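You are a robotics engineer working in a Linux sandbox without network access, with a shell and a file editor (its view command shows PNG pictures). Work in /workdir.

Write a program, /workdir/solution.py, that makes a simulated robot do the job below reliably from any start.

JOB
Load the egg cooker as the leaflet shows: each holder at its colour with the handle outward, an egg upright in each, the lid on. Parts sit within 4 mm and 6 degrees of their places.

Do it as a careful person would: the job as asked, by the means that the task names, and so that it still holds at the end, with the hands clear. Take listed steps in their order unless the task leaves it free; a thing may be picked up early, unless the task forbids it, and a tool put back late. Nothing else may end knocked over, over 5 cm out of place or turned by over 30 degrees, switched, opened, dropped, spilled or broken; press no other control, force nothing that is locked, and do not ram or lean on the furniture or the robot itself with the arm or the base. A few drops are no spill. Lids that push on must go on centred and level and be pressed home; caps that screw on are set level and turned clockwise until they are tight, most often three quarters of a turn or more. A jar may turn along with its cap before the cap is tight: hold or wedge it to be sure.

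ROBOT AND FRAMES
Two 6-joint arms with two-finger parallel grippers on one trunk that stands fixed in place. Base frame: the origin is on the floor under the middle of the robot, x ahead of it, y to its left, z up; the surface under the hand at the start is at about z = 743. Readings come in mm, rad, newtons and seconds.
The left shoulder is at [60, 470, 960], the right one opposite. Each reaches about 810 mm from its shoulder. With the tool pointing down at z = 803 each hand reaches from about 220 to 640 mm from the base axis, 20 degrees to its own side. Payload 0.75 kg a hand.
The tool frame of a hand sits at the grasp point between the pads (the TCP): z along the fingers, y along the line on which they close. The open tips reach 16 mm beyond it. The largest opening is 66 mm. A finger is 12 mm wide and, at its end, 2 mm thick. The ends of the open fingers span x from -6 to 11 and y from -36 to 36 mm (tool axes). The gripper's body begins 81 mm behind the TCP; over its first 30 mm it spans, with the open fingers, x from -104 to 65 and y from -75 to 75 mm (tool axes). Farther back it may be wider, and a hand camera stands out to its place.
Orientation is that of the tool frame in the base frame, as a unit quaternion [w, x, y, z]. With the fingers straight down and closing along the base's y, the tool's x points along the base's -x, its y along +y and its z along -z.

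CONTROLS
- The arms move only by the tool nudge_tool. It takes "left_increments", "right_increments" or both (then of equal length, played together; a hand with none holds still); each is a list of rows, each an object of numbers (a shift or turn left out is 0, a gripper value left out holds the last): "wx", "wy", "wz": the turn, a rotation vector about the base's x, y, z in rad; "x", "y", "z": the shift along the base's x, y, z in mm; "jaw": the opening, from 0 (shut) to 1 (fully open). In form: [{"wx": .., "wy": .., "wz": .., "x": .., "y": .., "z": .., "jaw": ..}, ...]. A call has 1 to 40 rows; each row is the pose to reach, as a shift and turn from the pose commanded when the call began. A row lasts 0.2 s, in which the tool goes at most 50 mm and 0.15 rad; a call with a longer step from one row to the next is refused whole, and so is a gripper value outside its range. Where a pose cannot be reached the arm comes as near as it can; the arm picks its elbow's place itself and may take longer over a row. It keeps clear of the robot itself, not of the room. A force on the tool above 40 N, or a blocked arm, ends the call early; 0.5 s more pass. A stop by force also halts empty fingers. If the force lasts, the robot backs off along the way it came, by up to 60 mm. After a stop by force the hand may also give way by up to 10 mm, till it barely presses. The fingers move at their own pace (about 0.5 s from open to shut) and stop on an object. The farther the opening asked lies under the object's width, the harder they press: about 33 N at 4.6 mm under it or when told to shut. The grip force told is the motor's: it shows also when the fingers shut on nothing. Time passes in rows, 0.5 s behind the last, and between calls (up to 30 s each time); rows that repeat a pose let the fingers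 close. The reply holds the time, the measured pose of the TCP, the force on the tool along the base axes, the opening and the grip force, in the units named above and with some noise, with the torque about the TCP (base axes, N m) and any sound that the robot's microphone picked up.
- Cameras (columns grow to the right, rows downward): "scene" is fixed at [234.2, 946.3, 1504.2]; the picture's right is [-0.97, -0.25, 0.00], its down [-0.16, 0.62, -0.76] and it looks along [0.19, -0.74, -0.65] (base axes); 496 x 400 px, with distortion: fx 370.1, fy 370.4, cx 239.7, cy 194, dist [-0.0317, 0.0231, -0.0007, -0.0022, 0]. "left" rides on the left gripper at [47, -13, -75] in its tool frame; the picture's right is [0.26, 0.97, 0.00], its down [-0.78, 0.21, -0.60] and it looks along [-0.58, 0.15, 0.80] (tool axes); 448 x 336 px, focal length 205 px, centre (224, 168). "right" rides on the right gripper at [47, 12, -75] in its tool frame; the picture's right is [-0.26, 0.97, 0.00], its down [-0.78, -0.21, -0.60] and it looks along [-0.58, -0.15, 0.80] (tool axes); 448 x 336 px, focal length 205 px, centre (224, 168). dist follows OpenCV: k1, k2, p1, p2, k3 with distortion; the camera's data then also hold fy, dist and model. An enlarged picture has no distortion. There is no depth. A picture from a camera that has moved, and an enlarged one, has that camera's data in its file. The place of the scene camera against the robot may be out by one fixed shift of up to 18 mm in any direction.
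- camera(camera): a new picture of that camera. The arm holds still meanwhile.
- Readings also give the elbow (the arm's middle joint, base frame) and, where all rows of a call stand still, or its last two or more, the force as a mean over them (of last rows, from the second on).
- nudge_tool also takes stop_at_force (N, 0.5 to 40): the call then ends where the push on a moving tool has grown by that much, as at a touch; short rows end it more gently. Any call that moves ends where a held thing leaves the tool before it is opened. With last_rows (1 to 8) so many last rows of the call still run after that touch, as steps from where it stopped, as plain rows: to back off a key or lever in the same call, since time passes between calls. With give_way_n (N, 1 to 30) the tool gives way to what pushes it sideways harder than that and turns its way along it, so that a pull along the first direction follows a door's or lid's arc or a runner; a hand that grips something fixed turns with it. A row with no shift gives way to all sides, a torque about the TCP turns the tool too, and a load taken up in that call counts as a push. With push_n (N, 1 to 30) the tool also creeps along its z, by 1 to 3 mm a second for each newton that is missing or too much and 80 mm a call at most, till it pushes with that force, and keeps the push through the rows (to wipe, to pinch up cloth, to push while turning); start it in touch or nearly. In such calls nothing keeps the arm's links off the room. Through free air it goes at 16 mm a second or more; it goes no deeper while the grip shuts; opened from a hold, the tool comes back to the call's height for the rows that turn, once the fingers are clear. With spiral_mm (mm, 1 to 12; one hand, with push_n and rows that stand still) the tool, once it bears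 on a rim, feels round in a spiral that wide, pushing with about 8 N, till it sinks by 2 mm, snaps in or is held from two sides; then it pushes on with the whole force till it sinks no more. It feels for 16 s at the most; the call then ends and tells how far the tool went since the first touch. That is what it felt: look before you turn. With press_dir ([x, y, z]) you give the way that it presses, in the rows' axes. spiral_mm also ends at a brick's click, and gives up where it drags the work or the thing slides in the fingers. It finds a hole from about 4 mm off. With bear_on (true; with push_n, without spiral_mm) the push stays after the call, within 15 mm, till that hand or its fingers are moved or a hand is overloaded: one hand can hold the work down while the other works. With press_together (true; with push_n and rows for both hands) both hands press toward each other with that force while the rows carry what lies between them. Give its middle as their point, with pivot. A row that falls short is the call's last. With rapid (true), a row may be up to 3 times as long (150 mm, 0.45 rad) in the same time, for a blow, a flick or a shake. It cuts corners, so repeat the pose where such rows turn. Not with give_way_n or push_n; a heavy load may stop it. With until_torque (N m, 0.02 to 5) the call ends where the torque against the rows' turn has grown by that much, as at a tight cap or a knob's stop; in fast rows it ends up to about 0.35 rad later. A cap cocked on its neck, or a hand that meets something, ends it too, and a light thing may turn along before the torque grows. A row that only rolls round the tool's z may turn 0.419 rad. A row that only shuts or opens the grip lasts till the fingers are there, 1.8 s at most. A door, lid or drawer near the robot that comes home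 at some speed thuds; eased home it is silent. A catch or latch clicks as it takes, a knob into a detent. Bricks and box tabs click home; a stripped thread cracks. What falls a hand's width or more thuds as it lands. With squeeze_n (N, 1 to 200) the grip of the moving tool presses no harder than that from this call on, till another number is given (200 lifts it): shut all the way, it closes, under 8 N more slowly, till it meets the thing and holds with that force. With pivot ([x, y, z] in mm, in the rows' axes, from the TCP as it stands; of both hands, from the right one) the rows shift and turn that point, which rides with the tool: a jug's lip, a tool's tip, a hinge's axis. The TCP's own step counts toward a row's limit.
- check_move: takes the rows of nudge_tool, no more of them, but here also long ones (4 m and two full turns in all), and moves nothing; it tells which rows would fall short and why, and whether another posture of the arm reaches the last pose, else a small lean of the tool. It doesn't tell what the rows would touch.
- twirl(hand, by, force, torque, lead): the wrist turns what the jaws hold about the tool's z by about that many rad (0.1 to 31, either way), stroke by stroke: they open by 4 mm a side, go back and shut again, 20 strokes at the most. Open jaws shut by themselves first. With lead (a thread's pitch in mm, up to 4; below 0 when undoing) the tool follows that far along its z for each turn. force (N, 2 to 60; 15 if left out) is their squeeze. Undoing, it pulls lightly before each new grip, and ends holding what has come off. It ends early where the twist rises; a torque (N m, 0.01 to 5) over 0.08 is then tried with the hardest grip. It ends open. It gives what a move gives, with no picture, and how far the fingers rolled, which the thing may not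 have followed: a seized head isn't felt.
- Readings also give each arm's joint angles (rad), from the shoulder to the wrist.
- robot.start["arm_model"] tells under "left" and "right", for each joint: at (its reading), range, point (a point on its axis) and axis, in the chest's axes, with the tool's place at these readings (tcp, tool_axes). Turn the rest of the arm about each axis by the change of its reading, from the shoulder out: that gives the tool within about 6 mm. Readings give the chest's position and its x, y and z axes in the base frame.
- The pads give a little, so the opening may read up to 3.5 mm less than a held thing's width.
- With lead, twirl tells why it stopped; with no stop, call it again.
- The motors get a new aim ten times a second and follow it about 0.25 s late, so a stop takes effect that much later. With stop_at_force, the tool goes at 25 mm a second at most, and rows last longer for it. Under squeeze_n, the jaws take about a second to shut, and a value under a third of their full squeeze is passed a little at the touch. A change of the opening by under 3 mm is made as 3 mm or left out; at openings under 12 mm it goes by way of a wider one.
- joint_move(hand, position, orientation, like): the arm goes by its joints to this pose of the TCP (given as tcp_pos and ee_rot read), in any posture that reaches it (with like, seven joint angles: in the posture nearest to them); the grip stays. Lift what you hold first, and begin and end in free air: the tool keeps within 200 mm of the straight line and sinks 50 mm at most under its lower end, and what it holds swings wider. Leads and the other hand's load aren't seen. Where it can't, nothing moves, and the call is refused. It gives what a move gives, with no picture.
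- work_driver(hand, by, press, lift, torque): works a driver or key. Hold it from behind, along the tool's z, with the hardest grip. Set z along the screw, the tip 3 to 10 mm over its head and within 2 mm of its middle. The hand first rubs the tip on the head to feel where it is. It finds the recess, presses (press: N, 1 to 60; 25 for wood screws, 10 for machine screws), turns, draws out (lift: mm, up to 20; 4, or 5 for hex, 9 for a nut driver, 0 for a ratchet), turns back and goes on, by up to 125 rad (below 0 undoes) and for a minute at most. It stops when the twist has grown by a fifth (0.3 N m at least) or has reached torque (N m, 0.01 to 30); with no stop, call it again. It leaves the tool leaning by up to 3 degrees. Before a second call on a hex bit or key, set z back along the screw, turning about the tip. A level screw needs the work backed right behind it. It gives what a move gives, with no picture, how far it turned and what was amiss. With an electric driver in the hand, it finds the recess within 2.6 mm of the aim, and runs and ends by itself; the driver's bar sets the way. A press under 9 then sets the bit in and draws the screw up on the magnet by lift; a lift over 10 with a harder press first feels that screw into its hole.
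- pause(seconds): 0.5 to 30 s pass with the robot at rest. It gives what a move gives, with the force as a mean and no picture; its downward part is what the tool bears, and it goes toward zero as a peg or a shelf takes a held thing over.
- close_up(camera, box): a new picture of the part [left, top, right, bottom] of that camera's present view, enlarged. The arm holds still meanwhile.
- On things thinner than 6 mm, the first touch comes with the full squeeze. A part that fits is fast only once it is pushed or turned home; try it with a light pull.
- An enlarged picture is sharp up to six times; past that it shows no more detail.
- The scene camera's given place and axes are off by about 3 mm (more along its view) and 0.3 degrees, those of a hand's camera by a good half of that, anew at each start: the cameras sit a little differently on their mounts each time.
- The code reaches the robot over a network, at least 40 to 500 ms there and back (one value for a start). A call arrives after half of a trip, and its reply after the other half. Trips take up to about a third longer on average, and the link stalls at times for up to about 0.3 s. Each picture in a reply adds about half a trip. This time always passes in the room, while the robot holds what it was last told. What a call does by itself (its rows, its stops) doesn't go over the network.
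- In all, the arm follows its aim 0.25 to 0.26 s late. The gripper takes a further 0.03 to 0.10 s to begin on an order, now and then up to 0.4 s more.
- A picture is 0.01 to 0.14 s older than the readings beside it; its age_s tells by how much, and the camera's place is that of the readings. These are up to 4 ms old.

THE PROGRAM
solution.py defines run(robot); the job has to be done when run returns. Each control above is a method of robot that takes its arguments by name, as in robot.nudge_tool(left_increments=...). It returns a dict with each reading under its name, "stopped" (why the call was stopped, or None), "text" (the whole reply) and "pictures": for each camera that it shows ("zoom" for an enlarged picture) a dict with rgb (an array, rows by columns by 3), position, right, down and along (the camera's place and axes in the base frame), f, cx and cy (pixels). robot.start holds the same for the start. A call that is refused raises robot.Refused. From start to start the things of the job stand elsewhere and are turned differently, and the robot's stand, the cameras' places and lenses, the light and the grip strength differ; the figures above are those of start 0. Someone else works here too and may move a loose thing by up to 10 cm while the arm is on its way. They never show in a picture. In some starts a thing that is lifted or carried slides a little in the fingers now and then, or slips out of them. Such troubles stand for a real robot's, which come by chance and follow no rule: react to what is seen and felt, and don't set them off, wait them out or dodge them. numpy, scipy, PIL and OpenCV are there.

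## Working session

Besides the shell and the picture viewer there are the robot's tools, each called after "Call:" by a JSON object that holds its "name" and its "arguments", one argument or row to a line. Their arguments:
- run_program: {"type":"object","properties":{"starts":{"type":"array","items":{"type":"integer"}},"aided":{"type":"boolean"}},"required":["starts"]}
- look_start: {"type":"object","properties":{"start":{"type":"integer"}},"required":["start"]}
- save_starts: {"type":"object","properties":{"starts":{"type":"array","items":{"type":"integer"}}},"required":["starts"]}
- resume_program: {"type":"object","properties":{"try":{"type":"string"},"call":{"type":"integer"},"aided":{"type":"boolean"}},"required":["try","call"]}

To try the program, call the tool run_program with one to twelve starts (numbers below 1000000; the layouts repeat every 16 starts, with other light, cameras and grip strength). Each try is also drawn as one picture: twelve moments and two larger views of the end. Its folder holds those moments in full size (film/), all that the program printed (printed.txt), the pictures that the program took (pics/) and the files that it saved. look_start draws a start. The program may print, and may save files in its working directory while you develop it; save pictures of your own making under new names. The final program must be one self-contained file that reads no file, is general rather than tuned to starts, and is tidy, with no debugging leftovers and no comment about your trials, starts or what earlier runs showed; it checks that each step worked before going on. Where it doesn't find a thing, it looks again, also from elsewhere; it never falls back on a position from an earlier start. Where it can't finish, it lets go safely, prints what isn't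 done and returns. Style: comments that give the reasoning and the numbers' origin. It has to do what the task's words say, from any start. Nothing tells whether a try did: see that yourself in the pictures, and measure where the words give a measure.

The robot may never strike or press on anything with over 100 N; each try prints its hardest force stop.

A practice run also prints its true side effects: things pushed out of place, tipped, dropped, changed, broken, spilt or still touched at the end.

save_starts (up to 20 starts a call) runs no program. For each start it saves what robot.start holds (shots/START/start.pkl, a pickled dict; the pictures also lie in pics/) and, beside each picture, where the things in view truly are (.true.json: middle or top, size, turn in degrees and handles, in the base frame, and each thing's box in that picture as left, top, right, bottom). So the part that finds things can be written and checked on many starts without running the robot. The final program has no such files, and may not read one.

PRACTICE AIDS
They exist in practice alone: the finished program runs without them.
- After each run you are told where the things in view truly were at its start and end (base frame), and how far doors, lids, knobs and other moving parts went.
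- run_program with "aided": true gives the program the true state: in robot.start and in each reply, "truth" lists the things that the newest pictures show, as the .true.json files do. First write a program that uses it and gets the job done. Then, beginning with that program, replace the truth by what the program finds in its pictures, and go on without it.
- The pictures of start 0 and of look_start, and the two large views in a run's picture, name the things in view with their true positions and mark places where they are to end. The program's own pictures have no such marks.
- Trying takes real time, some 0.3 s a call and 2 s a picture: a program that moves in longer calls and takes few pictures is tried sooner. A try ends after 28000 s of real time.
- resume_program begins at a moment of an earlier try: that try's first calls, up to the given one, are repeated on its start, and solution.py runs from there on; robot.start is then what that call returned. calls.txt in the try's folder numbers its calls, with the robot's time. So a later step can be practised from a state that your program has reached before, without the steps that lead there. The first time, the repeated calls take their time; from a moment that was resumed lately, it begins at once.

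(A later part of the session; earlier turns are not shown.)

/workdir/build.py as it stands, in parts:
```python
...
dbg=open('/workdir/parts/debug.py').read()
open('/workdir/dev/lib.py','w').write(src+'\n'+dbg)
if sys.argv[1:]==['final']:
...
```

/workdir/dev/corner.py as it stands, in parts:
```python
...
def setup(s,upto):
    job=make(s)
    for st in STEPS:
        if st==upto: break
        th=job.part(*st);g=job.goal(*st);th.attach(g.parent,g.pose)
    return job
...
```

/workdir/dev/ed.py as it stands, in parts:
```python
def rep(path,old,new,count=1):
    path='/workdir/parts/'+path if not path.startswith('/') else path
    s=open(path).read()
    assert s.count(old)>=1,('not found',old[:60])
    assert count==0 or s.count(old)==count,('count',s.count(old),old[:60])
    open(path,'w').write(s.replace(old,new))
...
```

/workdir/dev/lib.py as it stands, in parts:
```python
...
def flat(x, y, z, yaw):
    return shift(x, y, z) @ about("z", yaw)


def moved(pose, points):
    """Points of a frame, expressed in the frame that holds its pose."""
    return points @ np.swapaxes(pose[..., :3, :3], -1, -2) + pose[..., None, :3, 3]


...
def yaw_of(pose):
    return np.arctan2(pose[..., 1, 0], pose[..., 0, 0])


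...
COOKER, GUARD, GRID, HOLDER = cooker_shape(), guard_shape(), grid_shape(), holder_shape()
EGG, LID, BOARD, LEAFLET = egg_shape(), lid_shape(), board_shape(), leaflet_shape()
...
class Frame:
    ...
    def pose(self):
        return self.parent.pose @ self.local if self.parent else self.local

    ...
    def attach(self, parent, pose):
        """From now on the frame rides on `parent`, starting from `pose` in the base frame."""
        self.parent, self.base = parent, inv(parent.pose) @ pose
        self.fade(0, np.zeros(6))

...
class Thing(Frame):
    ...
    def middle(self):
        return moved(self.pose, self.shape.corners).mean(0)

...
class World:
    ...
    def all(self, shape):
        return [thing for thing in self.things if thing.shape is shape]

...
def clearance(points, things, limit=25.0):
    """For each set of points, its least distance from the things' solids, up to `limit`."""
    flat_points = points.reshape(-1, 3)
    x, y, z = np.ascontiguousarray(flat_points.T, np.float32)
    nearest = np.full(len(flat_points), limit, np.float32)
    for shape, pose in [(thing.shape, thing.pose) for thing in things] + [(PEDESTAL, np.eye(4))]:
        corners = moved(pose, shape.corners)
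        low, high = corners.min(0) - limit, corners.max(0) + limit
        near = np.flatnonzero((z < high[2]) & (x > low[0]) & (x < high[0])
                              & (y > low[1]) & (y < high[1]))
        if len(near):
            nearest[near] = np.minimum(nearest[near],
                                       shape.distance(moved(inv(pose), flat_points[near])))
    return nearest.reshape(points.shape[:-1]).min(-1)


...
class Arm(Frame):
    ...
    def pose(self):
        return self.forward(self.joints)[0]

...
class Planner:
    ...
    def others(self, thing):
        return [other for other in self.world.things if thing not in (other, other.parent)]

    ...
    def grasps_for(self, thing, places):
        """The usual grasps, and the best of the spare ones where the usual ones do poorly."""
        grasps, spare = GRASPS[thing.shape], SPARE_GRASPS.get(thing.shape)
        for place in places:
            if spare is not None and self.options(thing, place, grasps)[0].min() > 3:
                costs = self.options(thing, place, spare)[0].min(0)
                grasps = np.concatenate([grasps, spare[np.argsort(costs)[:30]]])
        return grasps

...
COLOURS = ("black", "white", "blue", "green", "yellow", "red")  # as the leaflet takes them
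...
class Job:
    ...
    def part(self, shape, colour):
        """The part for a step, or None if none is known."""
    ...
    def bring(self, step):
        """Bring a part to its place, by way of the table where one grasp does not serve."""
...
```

```bash
cd /workdir && export OMP_NUM_THREADS=1 && cat > /tmp/e.py <<'EOF'
import sys; sys.path.insert(0,'/workdir/dev')
from ed import *
rep('4_belief.py','''    x, y, z = np.ascontiguousarray(flat_points.T, np.float32)
''','''    x, y, z = columns = np.ascontiguousarray(flat_points.T, np.float32)
    lowest, highest = columns.min(1), columns.max(1)
''')
rep('4_belief.py','''        near = np.flatnonzero((z < high[2]) & (x > low[0]) & (x < high[0])
                              & (y > low[1]) & (y < high[1]))
        if len(near):
''','''        if (low < highest).all() and (high > lowest).all():
            near = np.flatnonzero((z < high[2]) & (x > low[0]) & (x < high[0])
                                  & (y > low[1]) & (y < high[1]))
''')
rep('6_plan.py',"grasps)[0].min() > 3:","grasps)[0].min() > 4:")
EOF
python3 /tmp/e.py && python3 build.py dev/t_opt.py && cd dev && cat > topple.py <<'EOF'
from corner import *
kind=sys.argv[1];rng=np.random.default_rng(int(sys.argv[2]))
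def case(seed):
    rng=np.random.default_rng(seed)
    s=int(rng.choice([0,1,2,3,5,6,9,10,11,12,14,15]));shape={'h':HOLDER,'e':EGG,'m':HOLDER}[kind]
    step=(shape,COLOURS[rng.integers(6)]);job=setup(s,step);th=job.part(*step);w=job.world
    home=th.pose[:3,3].copy() if rng.random()<.6 or kind=='m' else np.array([300,0,0.])
    while True:
        a=rng.uniform(0,7);r=rng.uniform(20,100);rest=shape.rests[0 if kind=='m' else rng.integers(1,len(shape.rests))]
        p=flat(home[0]+r*np.cos(a),home[1]+r*np.sin(a),w.height,yaw_of(th.pose)+rng.uniform(-.5,.5) if kind=='m' else rng.uniform(0,7))@rest
        c=clearance(moved(p,shape.skin)[None],job.planner.others(th))[0]
        if c>(8 if kind=='m' else 1): break
    th.attach(w.table,p)
    return s,job,step,th,c,[i for i,x in enumerate(shape.rests) if x is rest][0]
if __name__=='__main__':
  for seed in range(int(sys.argv[2]),int(sys.argv[3])):
    s,job,step,th,c,k=case(seed);t=time.time()
    d=min(norm(th.middle-a.shoulder) for a in job.arms)
    print(seed,s,step[1],th.middle[:2].round(),'rest',k,'clear',round(c),'dist',round(d),bring(job,step,th),round(time.time()-t),flush=True)
EOF
cp lib.py /tmp/lib_copy.py; (nohup python3 topple.py h 0 60 > /tmp/th.txt 2>&1; nohup python3 topple.py m 0 60 > /tmp/tm.txt 2>&1) > /dev/null 2>&1 &
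cd /workdir/dev; OMP_NUM_THREADS=1 nohup python3 topple.py e 0 60 > /tmp/te.txt 2>&1 &
sleep 60; cat /tmp/th.txt /tmp/te.txt
```

```text
2133 lines
0 14 green [ 647. -175.] rest 2 clear 25 dist 687 NOWAY 0
1 6 green [294. -40.] rest 1 clear 12 dist 533 R4R2L0>0w12 9
2 14 white [ 546. -123.] rest 3 clear 24 dist 633 R9L2L0>5w18 12
3 12 black [325. -69.] rest 1 clear 25 dist 519 R3R2L0>4w18 16
4 11 red [ 641. -226.] rest 2 clear 25 dist 660 R4R2L0>0w12 9
5 11 yellow [250. -44.] rest 4 clear 25 dist 503 R4L0>0w12 9
0 14 green [ 659. -311.] rest 1 clear 6 dist 652 R2R1[15s]L0>14(r36,z10) 42
```

Call:
{"name": "run_program", "arguments": {
  "starts": [14,15,3,10,0,9,11,5],
  "aided": true
}}

```text
start 14: the program ran to its end; ended at 2873 s after 1874 calls; force stops 0; side effects: none; picture: runs/029_start14/film.png
truly, at the start (base frame, mm): element guard middle [364.0, 284.0, 757.0], turned -70.0 degrees; holder grid middle [762.0, 314.0, 766.0], turned -92.0 degrees; red egg holder middle [618.0, -294.0, 797.0], turned -62.0 degrees; brown egg middle [518.0, -374.0, 775.0], turned -91.0 degrees; yellow egg holder middle [422.0, -129.0, 797.0], turned -32.0 degrees; brown egg middle [516.0, -440.0, 775.0], turned -91.0 degrees; green egg holder middle [622.0, -204.0, 797.0], turned -16.0 degrees; brown egg middle [584.0, -376.0, 775.0], turned -91.0 degrees; blue egg holder middle [378.0, -326.0, 797.0], turned -149.0 degrees; brown egg middle [556.0, -554.0, 769.0], turned -81.0 degrees; white egg holder middle [523.0, -156.0, 797.0], turned -100.0 degrees; brown egg middle [650.0, -377.0, 775.0], turned -91.0 degrees; black egg holder middle [471.0, -280.0, 797.0], turned -129.0 degrees; brown egg middle [648.0, -443.0, 775.0], turned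 -91.0 degrees; cooker lid middle [560.0, 519.0, 756.0], turned -99.0 degrees; egg board middle [583.0, -409.0, 750.0], turned -91.0 degrees
truly, at the end (base frame, mm): element guard middle [531.0, 48.0, 787.0], turned 88.0 degrees; holder grid middle [533.0, 45.0, 808.0], turned -91.0 degrees; red egg holder middle [490.0, 118.0, 839.0], turned 89.0 degrees; brown egg middle [570.0, 46.0, 816.0], turned 58.0 degrees; yellow egg holder middle [488.0, 47.0, 839.0], turned 89.0 degrees; brown egg middle [493.0, 47.0, 816.0], turned 70.0 degrees; green egg holder middle [487.0, -23.0, 839.0], turned 89.0 degrees; brown egg middle [495.0, 117.0, 816.0], turned 75.0 degrees; blue egg holder middle [576.0, 115.0, 839.0], turned -91.0 degrees; brown egg middle [571.0, 116.0, 816.0], turned 113.0 degrees; white egg holder middle [574.0, 45.0, 839.0], turned -91.0 degrees; brown egg middle [492.0, -23.0, 816.0], turned -107.0 degrees; black egg holder middle [574.0, -26.0, 839.0], turned -91.0 degrees; brown egg middle [570.0, -26.0, 816.0], turned -84.0 degrees; cooker lid middle [531.0, 47.0, 860.0], turned -92.0 degrees
Trouble: the left arm did not finish its move: stopped in row 5 (left hand): the held thing left the tool; the commanded pose is now the measured one
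Trouble: the left arm did not finish its move: stopped in row 4 (left hand): the held thing left the tool; the commanded pose is now the measured one
Trouble: the left arm did not finish its move: stopped in row 5 (left hand): the held thing left the tool; the commanded pose is now the measured one
Trouble: the fingers shut to 35.4 mm instead of on the egg
Trouble: no hand can bring the egg to its place
The egg cooker is loaded.
END offset [-3.2 -4.1  0.3] guard:2.0/0 grid:1.5/0 holder:1.1/0,2.0/0,1.6/0,0.7/0,0.1/0,1.1/0 egg:1.4/2,1.3/1,1.8/1,0.7/1,0.1/1,0.5/0 lid:1.5/0

start 15: the program crashed; ended at 5502 s after 3764 calls; force stops 0; side effects: none; picture: runs/029_start15/film.png
truly, at the start (base frame, mm): element guard middle [325.0, 354.0, 761.0], turned -129.0 degrees; holder grid middle [659.0, 376.0, 770.0], turned -88.0 degrees; red egg holder middle [609.0, -266.0, 801.0], turned 116.0 degrees; brown egg middle [468.0, -382.0, 778.0], turned -91.0 degrees; yellow egg holder middle [305.0, -33.0, 801.0], turned 113.0 degrees; brown egg middle [466.0, -448.0, 778.0], turned -91.0 degrees; green egg holder middle [637.0, -149.0, 801.0], turned 106.0 degrees; brown egg middle [534.0, -384.0, 778.0], turned -91.0 degrees; blue egg holder middle [348.0, -166.0, 801.0], turned -147.0 degrees; brown egg middle [532.0, -450.0, 778.0], turned -91.0 degrees; white egg holder middle [675.0, -41.0, 801.0], turned 60.0 degrees; brown egg middle [600.0, -385.0, 778.0], turned -91.0 degrees; black egg holder middle [488.0, -146.0, 801.0], turned 84.0 degrees; brown egg middle [711.0, -322.0, 772.0], turned -101.0 degrees; cooker lid middle [536.0, 576.0, 760.0], turned -11.0 degrees; egg board middle [533.0, -417.0, 754.0], turned -91.0 degrees
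truly, at the end (base frame, mm): element guard middle [528.0, 87.0, 791.0], turned 89.0 degrees; holder grid middle [530.0, 85.0, 812.0], turned -91.0 degrees; red egg holder middle [368.0, 247.0, 801.0], turned 103.0 degrees; brown egg middle [206.0, -66.0, 766.0], turned -119.0 degrees; yellow egg holder middle [486.0, 87.0, 843.0], turned 89.0 degrees; brown egg middle [490.0, 16.0, 820.0], turned 180.0 degrees; green egg holder middle [485.0, 16.0, 843.0], turned 90.0 degrees; brown egg middle [569.0, 154.0, 820.0], turned -124.0 degrees; blue egg holder middle [573.0, 154.0, 843.0], turned -90.0 degrees; brown egg middle [568.0, 85.0, 820.0], turned -149.0 degrees; white egg holder middle [572.0, 84.0, 843.0], turned -91.0 degrees; brown egg middle [374.0, 248.0, 778.0], turned 115.0 degrees; black egg holder middle [571.0, 15.0, 843.0], turned -91.0 degrees; brown egg middle [711.0, -322.0, 772.0], turned -101.0 degrees; cooker lid middle [536.0, 576.0, 760.0], turned -11.0 degrees
Trouble: the element guard is not found
Trouble: the right arm did not finish its move: stopped in row 6 (right hand): the held thing left the tool; the commanded pose is now the measured one
Trouble: the green holder does not go down into its place
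Trouble: the red holder does not go down into its place
Trouble: the fingers shut to 0.0 mm instead of on the egg
Trouble: the egg is no longer where it was
Trouble: the fingers shut to 0.0 mm instead of on the egg
Trouble: the fingers shut to 0.0 mm instead of on the egg
Trouble: no hand can bring the egg to its place
Trouble: the holder for this egg is not in the cooker
Trouble: the egg does not fit its place as it is held
Trouble: the left arm did not finish its move: stopped in row 16 (left hand): the held thing left the tool; the commanded pose is now the measured one
Trouble: the egg did not stay where it was put
Trouble: the red holder does not fit its place as it is held
Trouble: there is no place to set the red holder down
Trouble: there is no place to set the red holder down
Trouble: there is no place to set the red holder down
Trouble: there is no place to set the red holder down
Giving up: one trouble follows another
Traceback (most recent call last):
  File "solution.py", line 2019, in run
    job.finish()
    ~~~~~~~~~~^^
  File "solution.py", line 2006, in finish
    undone = [self.describe(step) for step in steps if self.misfit(step) > 1]
                                                       ~~~~~~~~~~~^^^^^^
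  File "solution.py", line 1912, in misfit
    error = self.seat(*step).error(part)
            ~~~~~~~~~^^^^^^^
  File "solution.py", line 1893, in seat
    raise Trouble("the holder for this egg is not in the cooker")
<run_path>.Trouble: the holder for this egg is not in the cooker

start 3: the program ran to its end; ended at 12162 s after 6399 calls; force stops 0; side effects: none; picture: runs/029_start3/film.png
truly, at the start (base frame, mm): element guard middle [311.0, 236.0, 755.0], turned -110.0 degrees; holder grid middle [552.0, 350.0, 764.0], turned -111.0 degrees; red egg holder middle [637.0, -292.0, 795.0], turned 96.0 degrees; brown egg middle [582.0, -388.0, 773.0], turned -79.0 degrees; yellow egg holder middle [371.0, -92.0, 795.0], turned -179.0 degrees; brown egg middle [412.0, -437.0, 767.0], turned -95.0 degrees; green egg holder middle [621.0, -183.0, 795.0], turned 77.0 degrees; brown egg middle [647.0, -375.0, 773.0], turned -79.0 degrees; blue egg holder middle [352.0, -182.0, 795.0], turned 152.0 degrees; brown egg middle [660.0, -439.0, 773.0], turned -79.0 degrees; white egg holder middle [626.0, -94.0, 795.0], turned -170.0 degrees; brown egg middle [712.0, -362.0, 773.0], turned -79.0 degrees; black egg holder middle [479.0, -151.0, 795.0], turned -163.0 degrees; brown egg middle [725.0, -426.0, 773.0], turned -79.0 degrees; cooker lid middle [593.0, 563.0, 754.0], turned 13.0 degrees
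truly, at the end (base frame, mm): element guard middle [517.0, 64.0, 785.0], turned 98.0 degrees; holder grid middle [514.0, 64.0, 806.0], turned 98.0 degrees; red egg holder middle [463.0, 127.0, 837.0], turned 98.0 degrees; brown egg middle [218.0, -70.0, 760.0], turned 98.0 degrees; yellow egg holder middle [472.0, 58.0, 837.0], turned 98.0 degrees; brown egg middle [561.0, -1.0, 814.0], turned -117.0 degrees; green egg holder middle [481.0, -11.0, 837.0], turned 98.0 degrees; brown egg middle [551.0, 68.0, 814.0], turned -43.0 degrees; blue egg holder middle [547.0, 139.0, 837.0], turned -82.0 degrees; brown egg middle [543.0, 138.0, 814.0], turned -28.0 degrees; white egg holder middle [555.0, 69.0, 837.0], turned -82.0 degrees; brown egg middle [394.0, -8.0, 760.0], turned -46.0 degrees; black egg holder middle [565.0, 0.0, 837.0], turned -82.0 degrees; brown egg middle [325.0, 14.0, 760.0], turned 22.0 degrees; cooker lid middle [593.0, 563.0, 754.0], turned 13.0 degrees
Trouble: the black holder does not go down into its place
Trouble: the right arm did not finish its move: stopped in row 7 (right hand): the held thing left the tool; the commanded pose is now the measured one
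Trouble: the fingers shut to 0.0 mm instead of on the egg
Trouble: the fingers shut to 0.0 mm instead of on the egg
Trouble: the fingers shut to 0.0 mm instead of on the egg
Trouble: the fingers shut to 0.0 mm instead of on the egg
Trouble: the egg is not seen in the hand
Trouble: the fingers shut to 38.3 mm instead of on the egg
Trouble: the egg is no longer where it was
Trouble: the fingers shut to 0.0 mm instead of on the egg
Trouble: no hand can bring the egg to its place
Trouble: the fingers shut to 0.0 mm instead of on the egg
Trouble: the fingers shut to 0.0 mm instead of on the egg
Trouble: the egg is no longer where it was
Trouble: the egg did not stay where it was put
Trouble: the egg is no longer where it was
Trouble: the egg did not stay where it was put
Trouble: the egg is not seen in the hand
Trouble: the egg did not stay where it was put
Trouble: the fingers shut to 0.0 mm instead of on the egg
Trouble: the fingers shut to 0.0 mm instead of on the egg
Trouble: the fingers shut to 0.0 mm instead of on the egg
Trouble: the egg did not stay where it was put
Trouble: the fingers shut to 0.0 mm instead of on the egg
Trouble: the fingers shut to 0.0 mm instead of on the egg
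Trouble: the egg did not stay where it was put
Trouble: the fingers shut to 0.0 mm instead of on the egg
Trouble: no hand can bring the egg to its place
Trouble: the fingers shut to 0.0 mm instead of on the egg
Trouble: the egg did not stay where it was put
Trouble: the fingers shut to 0.0 mm instead of on the egg
Trouble: the fingers shut to 0.0 mm instead of on the egg
Trouble: the fingers shut to 0.0 mm instead of on the egg
Trouble: no hand can bring the egg to its place
Trouble: the fingers shut to 0.0 mm instead of on the egg
Giving up: nothing more may go in while a part is out of its place
Not in place: the egg for the blue mark, the egg for the green mark, the egg for the yellow mark, the egg for the red mark, the lid
END offset [-8.  -0.4 -0.7] guard:3.0/0 grid:0.4/0 holder:2.2/0,2.6/0,0.9/0,1.2/0,1.7/0,2.3/0 egg:1.4/1,1.9/1,0.3/5 lid:

start 10: the program ran to its end; ended at 2496 s after 1349 calls; force stops 0; side effects: none; picture: runs/029_start10/film.png
truly, at the start (base frame, mm): element guard middle [505.0, 334.0, 753.0], turned 4.0 degrees; holder grid middle [749.0, 289.0, 762.0], turned 77.0 degrees; red egg holder middle [581.0, -246.0, 793.0], turned 91.0 degrees; brown egg middle [383.0, -343.0, 764.0], turned 83.0 degrees; yellow egg holder middle [408.0, -34.0, 793.0], turned -146.0 degrees; brown egg middle [337.0, -400.0, 764.0], turned -87.0 degrees; green egg holder middle [626.0, -166.0, 793.0], turned 89.0 degrees; brown egg middle [590.0, -349.0, 770.0], turned -102.0 degrees; blue egg holder middle [310.0, -189.0, 793.0], turned -106.0 degrees; brown egg middle [577.0, -414.0, 770.0], turned -102.0 degrees; white egg holder middle [600.0, -76.0, 793.0], turned -89.0 degrees; brown egg middle [655.0, -363.0, 770.0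], turned -102.0 degrees; black egg holder middle [420.0, -143.0, 793.0], turned -114.0 degrees; brown egg middle [641.0, -427.0, 770.0], turned -102.0 degrees; cooker lid middle [711.0, 528.0, 752.0], turned 138.0 degrees; egg board middle [583.0, -381.0, 746.0], turned -102.0 degrees
truly, at the end (base frame, mm): element guard middle [552.0, 101.0, 783.0], turned -103.0 degrees; holder grid middle [551.0, 103.0, 804.0], turned 77.0 degrees; red egg holder middle [524.0, 180.0, 835.0], turned 78.0 degrees; brown egg middle [589.0, 94.0, 812.0], turned 73.0 degrees; yellow egg holder middle [510.0, 112.0, 835.0], turned 77.0 degrees; brown egg middle [574.0, 25.0, 812.0], turned 42.0 degrees; green egg holder middle [495.0, 43.0, 835.0], turned 77.0 degrees; brown egg middle [499.0, 42.0, 812.0], turned -117.0 degrees; blue egg holder middle [609.0, 161.0, 835.0], turned -103.0 degrees; brown egg middle [604.0, 162.0, 812.0], turned -94.0 degrees; white egg holder middle [593.0, 93.0, 835.0], turned -103.0 degrees; brown egg middle [529.0, 179.0, 812.0], turned -145.0 degrees; black egg holder middle [578.0, 24.0, 835.0], turned -102.0 degrees; brown egg middle [515.0, 111.0, 812.0], turned 130.0 degrees; cooker lid middle [552.0, 101.0, 856.0], turned 77.0 degrees
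The egg cooker is loaded.
END offset [-5.4 -0.3 -0.6] guard:1.2/0 grid:1.0/0 holder:1.1/0,1.6/0,0.9/0,1.8/0,1.4/0,0.1/0 egg:0.4/1,0.8/1,1.0/2,1.0/3,1.5/3,0.1/2 lid:1.3/0

start 0: the program ran to its end; ended at 1923 s after 1181 calls; force stops 0; side effects: none; picture: runs/029_start0/film.png
truly, at the start (base frame, mm): element guard middle [271.0, 272.0, 760.0], turned 39.0 degrees; holder grid middle [564.0, 351.0, 769.0], turned 69.0 degrees; red egg holder middle [641.0, -173.0, 800.0], turned 75.0 degrees; brown egg middle [503.0, -405.0, 777.0], turned -63.0 degrees; yellow egg holder middle [338.0, 41.0, 800.0], turned -119.0 degrees; brown egg middle [533.0, -464.0, 777.0], turned -63.0 degrees; green egg holder middle [552.0, -212.0, 800.0], turned 117.0 degrees; brown egg middle [562.0, -375.0, 777.0], turned -63.0 degrees; blue egg holder middle [464.0, -261.0, 800.0], turned -83.0 degrees; brown egg middle [592.0, -434.0, 777.0], turned -63.0 degrees; white egg holder middle [590.0, -53.0, 800.0], turned -50.0 degrees; brown egg middle [774.0, -271.0, 771.0], turned -164.0 degrees; black egg holder middle [364.0, -203.0, 800.0], turned 152.0 degrees; brown egg middle [700.0, -253.0, 771.0], turned -104.0 degrees; cooker lid middle [667.0, 592.0, 759.0], turned -176.0 degrees
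truly, at the end (base frame, mm): element guard middle [484.0, 91.0, 790.0], turned 93.0 degrees; holder grid middle [485.0, 92.0, 811.0], turned 93.0 degrees; red egg holder middle [437.0, 159.0, 842.0], turned 92.0 degrees; brown egg middle [529.0, 23.0, 819.0], turned -23.0 degrees; yellow egg holder middle [442.0, 88.0, 842.0], turned 93.0 degrees; brown egg middle [523.0, 93.0, 819.0], turned -58.0 degrees; green egg holder middle [447.0, 18.0, 842.0], turned 93.0 degrees; brown egg middle [520.0, 164.0, 819.0], turned -53.0 degrees; blue egg holder middle [525.0, 164.0, 842.0], turned -86.0 degrees; brown egg middle [452.0, 19.0, 819.0], turned -87.0 degrees; white egg holder middle [528.0, 93.0, 842.0], turned -87.0 degrees; brown egg middle [442.0, 160.0, 819.0], turned 130.0 degrees; black egg holder middle [533.0, 23.0, 842.0], turned -87.0 degrees; brown egg middle [447.0, 88.0, 819.0], turned 68.0 degrees; cooker lid middle [484.0, 91.0, 863.0], turned 93.0 degrees
The egg cooker is loaded.
END offset [-3.  -0.1  0.7] guard:1.0/0 grid:1.0/0 holder:0.6/0,1.1/0,0.6/0,2.1/0,1.0/0,0.6/0 egg:1.1/1,1.0/3,0.9/3,2.0/1,1.2/3,1.3/1 lid:1.0/0

start 9: the program ran to its end; ended at 2246 s after 1140 calls; force stops 0; side effects: none; picture: runs/029_start9/film.png
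truly, at the start (base frame, mm): element guard middle [308.0, 450.0, 752.0], turned -97.0 degrees; holder grid middle [521.0, 484.0, 761.0], turned 110.0 degrees; red egg holder middle [670.0, 38.0, 792.0], turned -57.0 degrees; brown egg middle [520.0, -238.0, 770.0], turned -68.0 degrees; yellow egg holder middle [326.0, 115.0, 792.0], turned 30.0 degrees; brown egg middle [545.0, -299.0, 770.0], turned -68.0 degrees; green egg holder middle [530.0, -35.0, 792.0], turned 128.0 degrees; brown egg middle [581.0, -213.0, 770.0], turned -68.0 degrees; blue egg holder middle [538.0, -113.0, 792.0], turned -84.0 degrees; brown egg middle [606.0, -274.0, 770.0], turned -68.0 degrees; white egg holder middle [581.0, 59.0, 792.0], turned -77.0 degrees; brown egg middle [730.0, -152.0, 764.0], turned 106.0 degrees; black egg holder middle [315.0, -14.0, 792.0], turned -149.0 degrees; brown egg middle [667.0, -249.0, 770.0], turned -68.0 degrees; cooker lid middle [443.0, 723.0, 751.0], turned 99.0 degrees
truly, at the end (base frame, mm): element guard middle [479.0, 213.0, 782.0], turned -77.0 degrees; holder grid middle [479.0, 214.0, 803.0], turned 103.0 degrees; red egg holder middle [423.0, 272.0, 834.0], turned 103.0 degrees; brown egg middle [517.0, 222.0, 811.0], turned -56.0 degrees; yellow egg holder middle [436.0, 203.0, 834.0], turned 103.0 degrees; brown egg middle [533.0, 155.0, 811.0], turned -67.0 degrees; green egg holder middle [453.0, 137.0, 834.0], turned 104.0 degrees; brown egg middle [457.0, 138.0, 811.0], turned -57.0 degrees; blue egg holder middle [506.0, 291.0, 834.0], turned -77.0 degrees; brown egg middle [501.0, 289.0, 811.0], turned -53.0 degrees; white egg holder middle [521.0, 223.0, 834.0], turned -77.0 degrees; brown egg middle [427.0, 273.0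, 811.0], turned 92.0 degrees; black egg holder middle [537.0, 156.0, 834.0], turned -77.0 degrees; brown egg middle [440.0, 204.0, 811.0], turned -57.0 degrees; cooker lid middle [481.0, 213.0, 855.0], turned 102.0 degrees
Trouble: the element guard is no longer where it was
Trouble: no hand can bring the red holder to its place
The egg cooker is loaded.
END offset [ 2.1 -2.6 -0.9] guard:0.2/0 grid:0.8/0 holder:1.6/0,1.0/0,0.8/0,2.5/0,0.7/0,2.1/0 egg:1.9/1,0.4/0,1.3/1,1.8/1,1.2/1,1.2/1 lid:2.0/0

start 11: the program ran to its end; ended at 3337 s after 2013 calls; force stops 0; side effects: none; picture: runs/029_start11/film.png
truly, at the start (base frame, mm): element guard middle [405.0, 359.0, 763.0], turned -120.0 degrees; holder grid middle [729.0, 399.0, 772.0], turned -170.0 degrees; red egg holder middle [588.0, -230.0, 803.0], turned 99.0 degrees; brown egg middle [590.0, -338.0, 780.0], turned -90.0 degrees; yellow egg holder middle [349.0, 77.0, 803.0], turned -68.0 degrees; brown egg middle [496.0, -311.0, 774.0], turned -62.0 degrees; green egg holder middle [631.0, -122.0, 803.0], turned 94.0 degrees; brown egg middle [656.0, -338.0, 780.0], turned -90.0 degrees; blue egg holder middle [374.0, -197.0, 803.0], turned 170.0 degrees; brown egg middle [656.0, -404.0, 780.0], turned -90.0 degrees; white egg holder middle [624.0, -45.0, 803.0], turned -90.0 degrees; brown egg middle [722.0, -338.0, 780.0], turned -90.0 degrees; black egg holder middle [457.0, -111.0, 803.0], turned -69.0 degrees; brown egg middle [722.0, -404.0, 780.0], turned -90.0 degrees; cooker lid middle [608.0, 601.0, 762.0], turned -169.0 degrees
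truly, at the end (base frame, mm): element guard middle [555.0, 129.0, 793.0], turned 88.0 degrees; holder grid middle [555.0, 127.0, 814.0], turned 87.0 degrees; red egg holder middle [514.0, 199.0, 845.0], turned 87.0 degrees; brown egg middle [592.0, 127.0, 822.0], turned -98.0 degrees; yellow egg holder middle [513.0, 128.0, 845.0], turned 87.0 degrees; brown egg middle [589.0, 57.0, 822.0], turned -88.0 degrees; green egg holder middle [507.0, 59.0, 845.0], turned 87.0 degrees; brown egg middle [518.0, 128.0, 822.0], turned -6.0 degrees; blue egg holder middle [600.0, 196.0, 845.0], turned -93.0 degrees; brown egg middle [596.0, 196.0, 822.0], turned -76.0 degrees; white egg holder middle [597.0, 126.0, 845.0], turned -93.0 degrees; brown egg middle [518.0, 199.0, 822.0], turned 120.0 degrees; black egg holder middle [593.0, 56.0, 845.0], turned -93.0 degrees; brown egg middle [209.0, -77.0, 767.0], turned 55.0 degrees; cooker lid middle [608.0, 601.0, 762.0], turned -169.0 degrees
Trouble: the holder grid is no longer where it was
Trouble: the left arm did not finish its move: stopped in row 3 (left hand): the held thing left the tool; the commanded pose is now the measured one
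Trouble: the right arm did not finish its move: stopped in row 1 (right hand): the held thing left the tool; the commanded pose is now the measured one
Trouble: the left arm did not finish its move: stopped in row 4 (left hand): the held thing left the tool; the commanded pose is now the measured one
Trouble: the egg did not stay where it was put
Trouble: the egg is no longer where it was
Trouble: the egg is no longer where it was
Trouble: the egg for the green mark is not found
Trouble: no hand can bring the egg to its place
Trouble: no hand can bring the egg to its place
Giving up: nothing more may go in while a part is out of its place
Not in place: the egg for the green mark, the lid
END offset [-7.2  4.1  0.3] guard:1.7/0 grid:1.7/0 holder:1.1/0,0.6/0,1.0/0,1.4/0,4.0/0,1.4/0 egg:0.9/1,1.1/1,0.1/1,3.8/4,0.8/1 lid:

start 5: the program ran to its end; ended at 2613 s after 1487 calls; force stops 0; side effects: none; picture: runs/029_start5/film.png
truly, at the start (base frame, mm): element guard middle [394.0, 415.0, 761.0], turned 84.0 degrees; holder grid middle [784.0, 405.0, 770.0], turned 21.0 degrees; red egg holder middle [563.0, -200.0, 801.0], turned 80.0 degrees; brown egg middle [369.0, -207.0, 772.0], turned -80.0 degrees; yellow egg holder middle [385.0, -75.0, 801.0], turned 104.0 degrees; brown egg middle [444.0, -275.0, 772.0], turned 35.0 degrees; green egg holder middle [616.0, -109.0, 801.0], turned -19.0 degrees; brown egg middle [627.0, -308.0, 778.0], turned -75.0 degrees; blue egg holder middle [459.0, -187.0, 801.0], turned 5.0 degrees; brown egg middle [644.0, -372.0, 778.0], turned -75.0 degrees; white egg holder middle [616.0, -24.0, 801.0], turned 88.0 degrees; brown egg middle [690.0, -291.0, 778.0], turned -75.0 degrees; black egg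 holder middle [350.0, 42.0, 801.0], turned -58.0 degrees; brown egg middle [708.0, -354.0, 778.0], turned -75.0 degrees; cooker lid middle [676.0, 653.0, 760.0], turned -5.0 degrees
truly, at the end (base frame, mm): element guard middle [512.0, 145.0, 791.0], turned 89.0 degrees; holder grid middle [511.0, 144.0, 812.0], turned -91.0 degrees; red egg holder middle [470.0, 214.0, 843.0], turned 89.0 degrees; brown egg middle [549.0, 73.0, 820.0], turned 21.0 degrees; yellow egg holder middle [470.0, 145.0, 843.0], turned 89.0 degrees; brown egg middle [551.0, 144.0, 820.0], turned -147.0 degrees; green egg holder middle [467.0, 76.0, 843.0], turned 88.0 degrees; brown egg middle [552.0, 213.0, 820.0], turned -64.0 degrees; blue egg holder middle [557.0, 213.0, 843.0], turned -90.0 degrees; brown egg middle [471.0, 76.0, 820.0], turned -109.0 degrees; white egg holder middle [556.0, 144.0, 843.0], turned -91.0 degrees; brown egg middle [474.0, 145.0, 820.0], turned -91.0 degrees; black egg holder middle [554.0, 73.0, 843.0], turned -91.0 degrees; brown egg middle [475.0, 214.0, 820.0], turned 96.0 degrees; cooker lid middle [514.0, 143.0, 864.0], turned -91.0 degrees
Trouble: the fingers shut to 0.0 mm instead of on the egg
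Trouble: the fingers shut to 0.0 mm instead of on the egg
The egg cooker is loaded.
END offset [-5.3 -2.3  0.1] guard:0.9/0 grid:1.0/0 holder:0.1/0,1.1/0,0.9/0,1.1/0,2.0/0,1.2/0 egg:0.1/1,1.0/1,0.9/4,0.9/1,1.0/2,1.1/4 lid:2.3/0
```

```bash
cd /workdir; grep -c . /tmp/th.txt /tmp/te.txt /tmp/tm.txt; grep -h NOWAY /tmp/th.txt; echo; grep -h NOWAY /tmp/te.txt; echo; grep -h NOWAY /tmp/tm.txt; echo; grep -n -B14 "TROUBLE" runs/029_start14/log.txt | grep -v "review\|saved" | cut -c1-220
```

```text
/tmp/th.txt:60
/tmp/te.txt:60
/tmp/tm.txt:60
0 14 green [ 647. -175.] rest 2 clear 25 dist 687 NOWAY 0
16 9 green [628. -68.] rest 3 clear 23 dist 728 NOWAY 0
27 0 yellow [355.  32.] rest 3 clear 16 dist 568 NOWAY 1
30 1 white [675. -30.] rest 1 clear 25 dist 785 NOWAY 0
36 5 white [685. -50.] rest 4 clear 25 dist 776 NOWAY 0
45 15 green [ 700. -169.] rest 3 clear 25 dist 736 NOWAY 0
46 9 red [668. 114.] rest 1 clear 19 dist 734 NOWAY 0
54 3 white [ 652. -117.] rest 1 clear 1 dist 718 NOWAY 0

6 6 green [ 569. -266.] rest 1 clear 25 dist 587 NOWAY 9
9 6 red [ 735. -434.] rest 1 clear 25 dist 707 NOWAY 13
22 12 blue [ 605. -368.] rest 1 clear 5 dist 588 NOWAY 10
27 0 yellow [ 729. -219.] rest 1 clear 25 dist 741 NOWAY 2
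30 1 white [ 649. -355.] rest 1 clear 25 dist 635 NOWAY 2
31 9 red [ 730. -208.] rest 1 clear 25 dist 748 NOWAY 16
35 1 blue [ 667. -331.] rest 1 clear 20 dist 657 NOWAY 13
38 2 blue [ 602. -415.] rest 1 clear 25 dist 579 NOWAY 8
42 1 yellow [ 807. -340.] rest 1 clear 25 dist 786 NOWAY 3
46 9 red [705. -87.] rest 1 clear 25 dist 778 NOWAY 15
51 5 red [ 699. -316.] rest 1 clear 25 dist 686 NOWAY 12
57 0 yellow [ 724. -203.] rest 1 clear 25 dist 743 NOWAY 5

30 1 white [654. -20.] rest 0 clear 25 dist 765 NOWAY 0
31 9 red [669. -19.] rest 0 clear 25 dist 776 NOWAY 1

433-[1039] hover [-0.4 -0.5  4.8 -0.1  0.3  0. ]
434-[1039] hover [-0.4 -0.5  4.8 -0.1  0.3  0. ]
435-[1040] down 1.5 [-0.5 -0.7  1.3 -0.1  0.3  0. ] [0.6, 1.2, 1.4]
436-[1040] before release est [319.5  -0.7 770.8] tilt 0.3 truth [([313.0, -2.0, 770.0], 0, -85.0)]
437-   fit#177 right egg: q=0.97 hits=62 step=[-0.1 -0.1  1. ] [ 0.1  0.2 -0.1] s=1
438-[1046] left True [-0.5 -0.8  0.1  0.1  0.1 -0. ] est [319.5  -0.8 769.6] tilt 0.2 truth [([314.0, -2.0, 769.0], 0, -85.0)]
440-[1046] plan egg take [0. 0.] leave [7.7 inf] -> left 12.1 goal lean/roll [-10.4 -30. ] w 45.0 tips [-0.9  2.2 32.3] 6
441-   fit#178 left egg: q=1.00 hits=64 step=[-1.1  1.   3. ] [0.4 0.4 0. ] s=3
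442-   fit#179 left egg: q=1.00 hits=64 step=[-0.9  0.2  1.2] [-0.   0.4 -0. ] s=1
443-   fit#180 left egg: q=1.00 hits=64 step=[-0.6  0.4  0.7] [-0.1 -0.1 -0.1] s=1
444-[1090] at grasp [ 0.5 -0.2 -0.5  0.1 -0.1 -0. ]
445-[1093] closed 42.9 [ 1.2  0.6 -0.5 -0.2  0.1 -0.4] est [319.6  -0.7 769.8] tilt 1.0 truth [([313.0, -2.0, 769.0], 1, -85.0)]
446-      send left t=1095.7 rows=18 tcp=[319.3   9.9 825.4] F=[0.5, -0.1, -0.5] w=1.1 g=0.0 ['stopped in row 5 (left hand): the held thing left the tool; the commanded pose is now the measured one']
447:[1096] TROUBLE the left arm did not finish its move: stopped in row 5 (left hand): the held thing left the tool; the commanded pose is now the measured one
--
578-[1497] hover [-0.5  0.8  3.1  0.   0.2  0. ]
579-[1498] down 1.5 [0.4 1.4 0.4 0.  0.1 0. ] [-1.5, 2.5, 1.9]
580-[1498] before release est [320.4   1.4 770.1] tilt 0.1 truth [([315.0, -1.0, 769.0], 4, 161.0)]
581-   fit#234 left egg: q=1.00 hits=64 step=[-0.1 -0.1  0.5] [ 0.  -0.8  0. ] s=0
582-[1504] left True [ 0.1  1.7  0.  -0.6 -0.4  0. ] est [320.    1.7 769.8] tilt 0.7 truth [([314.0, -1.0, 769.0], 4, 161.0)]
584-[1504] plan egg take [0. 0.] leave [14.1 17.5] -> left 19.6 goal lean/roll [-4.9 36. ] w 45.0 tips [-0.6 -3.5 34.8] 6
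585-   fit#235 left egg: q=0.98 hits=63 step=[ 0.3 -1.   2.1] [-0.4 -0.3 -0. ] s=2
586-   fit#236 left egg: q=0.84 hits=54 step=[-0.3 -1.3  0.9] [-0.1 -0.2  0. ] s=3
587-   fit#237 left egg: q=0.77 hits=49 step=[-0.1 -1.   1.1] [-0.  -0.1 -0. ] s=2
588-   fit#238 left egg: q=0.77 hits=49 step=[-0.  -1.1  1.1] [ 0.  -0.1 -0.6] s=1
589-[1534] at grasp [-0.2 -0.2  0.5  0.3  0.1  0. ]
590-[1537] closed 42.9 [0.4 0.3 0.5 0.1 0.3 0. ] est [319.9   1.5 769.9] tilt 1.5 truth [([314.0, -1.0, 769.0], 4, 161.0)]
591-      send left t=1539.4 rows=18 tcp=[310.6  -8.2 820.9] F=[0.3, 2.4, -0.3] w=11.1 g=0.0 ['stopped in row 4 (left hand): the held thing left the tool; the commanded pose is now the measured one']
592:[1539] TROUBLE the left arm did not finish its move: stopped in row 4 (left hand): the held thing left the tool; the commanded pose is now the measured one
--
784-[2311] put costs 4.53631594049242
785-   fit#300 left egg: q=0.76 hits=34 step=[ 0.2  0.2 -0.2] [ 0.   0.3 -0.1] s=1
786-   fit#301 left egg: q=0.93 hits=43 step=[0.7 0.2 0.8] [-1.3 -2.1  0.9] s=2
787-   fit#302 scene egg: q=0.00 hits=0 step=[-0.  0. -0.] [ 0.  0. -0.] s=0
788-   fit#303 scene egg: q=0.00 hits=0 step=[-0.  0. -0.] [ 0.  0. -0.] s=0
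789-[2315] in hand True 42.7 [-0.7  0.  -0.4  0.1  0.1 -0.3] est [557.3 -11.1 945.2] tilt 0.8 truth [([551.0, -12.0, 945.0], 3, -84.0)]
790-[2315] put costs 4.614054460909452
791-   fit#304 left egg: q=0.84 hits=38 step=[-0.7  0.5  1.2] [-0.1 -0.1 -0.1] s=2
792-   fit#305 scene egg: q=0.00 hits=0 step=[ 0. -0.  0.] [-0. -0.  0.] s=0
793-   fit#306 scene egg: q=0.00 hits=0 step=[ 0. -0.  0.] [-0. -0.  0.] s=0
794-[2320] in hand True 42.7 [-1.   0.3  0.2  0.   0.1 -0.3] est [569.6 -20.3 831.4] tilt 0.8 truth [([564.0, -22.0, 831.0], 3, -84.0)]
795-[2325] hover [-0.5 -0.8 11.5 -0.3  0.1 -0. ]
796-[2345] hover [-0.7  2.4 16.1  0.7 -0.4 -0. ]
797-      send left t=2347.2 rows=7 tcp=[568.4 -12.1 852.5] F=[-4.7, 3.4, 4.8] w=16.7 g=5.3 ['stopped in row 5 (left hand): the held thing left the tool; the commanded pose is now the measured one']
798:[2347] TROUBLE the left arm did not finish its move: stopped in row 5 (left hand): the held thing left the tool; the commanded pose is now the measured one
--
847-[2541] plan egg take [13.8  inf] leave [7.6 inf] -> left 30.3 goal lean/roll [-41.9   3. ] w 43.0 tips [-4.  -0.2 34.5] 6
848-   fit#321 left egg: q=0.96 hits=46 step=[-0.1  0.2 -0. ] [-0.5 -0.5 -0.1] s=2
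849-   fit#322 left egg: q=0.70 hits=32 step=[ 0.2  0.1 -0.5] [0.1 0.3 0.1] s=2
850-   fit#323 left egg: q=0.94 hits=45 step=[0.7 1.1 0.4] [-4.3 -3.5 -0.4] s=2
851-   fit#324 left egg: q=0.83 hits=38 step=[-0.1 -0.8  0. ] [-1.4 -0.8  1.4] s=2
852-[2564] at grasp [ 0.2  0.1 -0.1 -0.   0.1 -0.1]
853-[2567] closed 35.4 [ 0.3  0.4 -0.5 -0.1  0.4 -0.2] est [574.5 -22.5 818.8] tilt 4.8 truth [([571.0, -28.0, 816.0], 12, -84.0)]
854:[2567] TROUBLE the fingers shut to 35.4 mm instead of on the egg
855-[2580] absent egg board 1.0 1557
856-   fit#325 scene egg board: q=0.50 hits=100 step=[-0.1 -0.1  1.5] [-0.2 -0.2 -0.2] s=23
857-   fit#326 scene egg board: q=0.98 hits=196 step=[-4.5 -1.8 -0.2] [ 0.  -0.1 -2.6] s=1
858-[2580] no way [inf inf] [16.6 19.3]
859:[2580] TROUBLE no hand can bring the egg to its place
```

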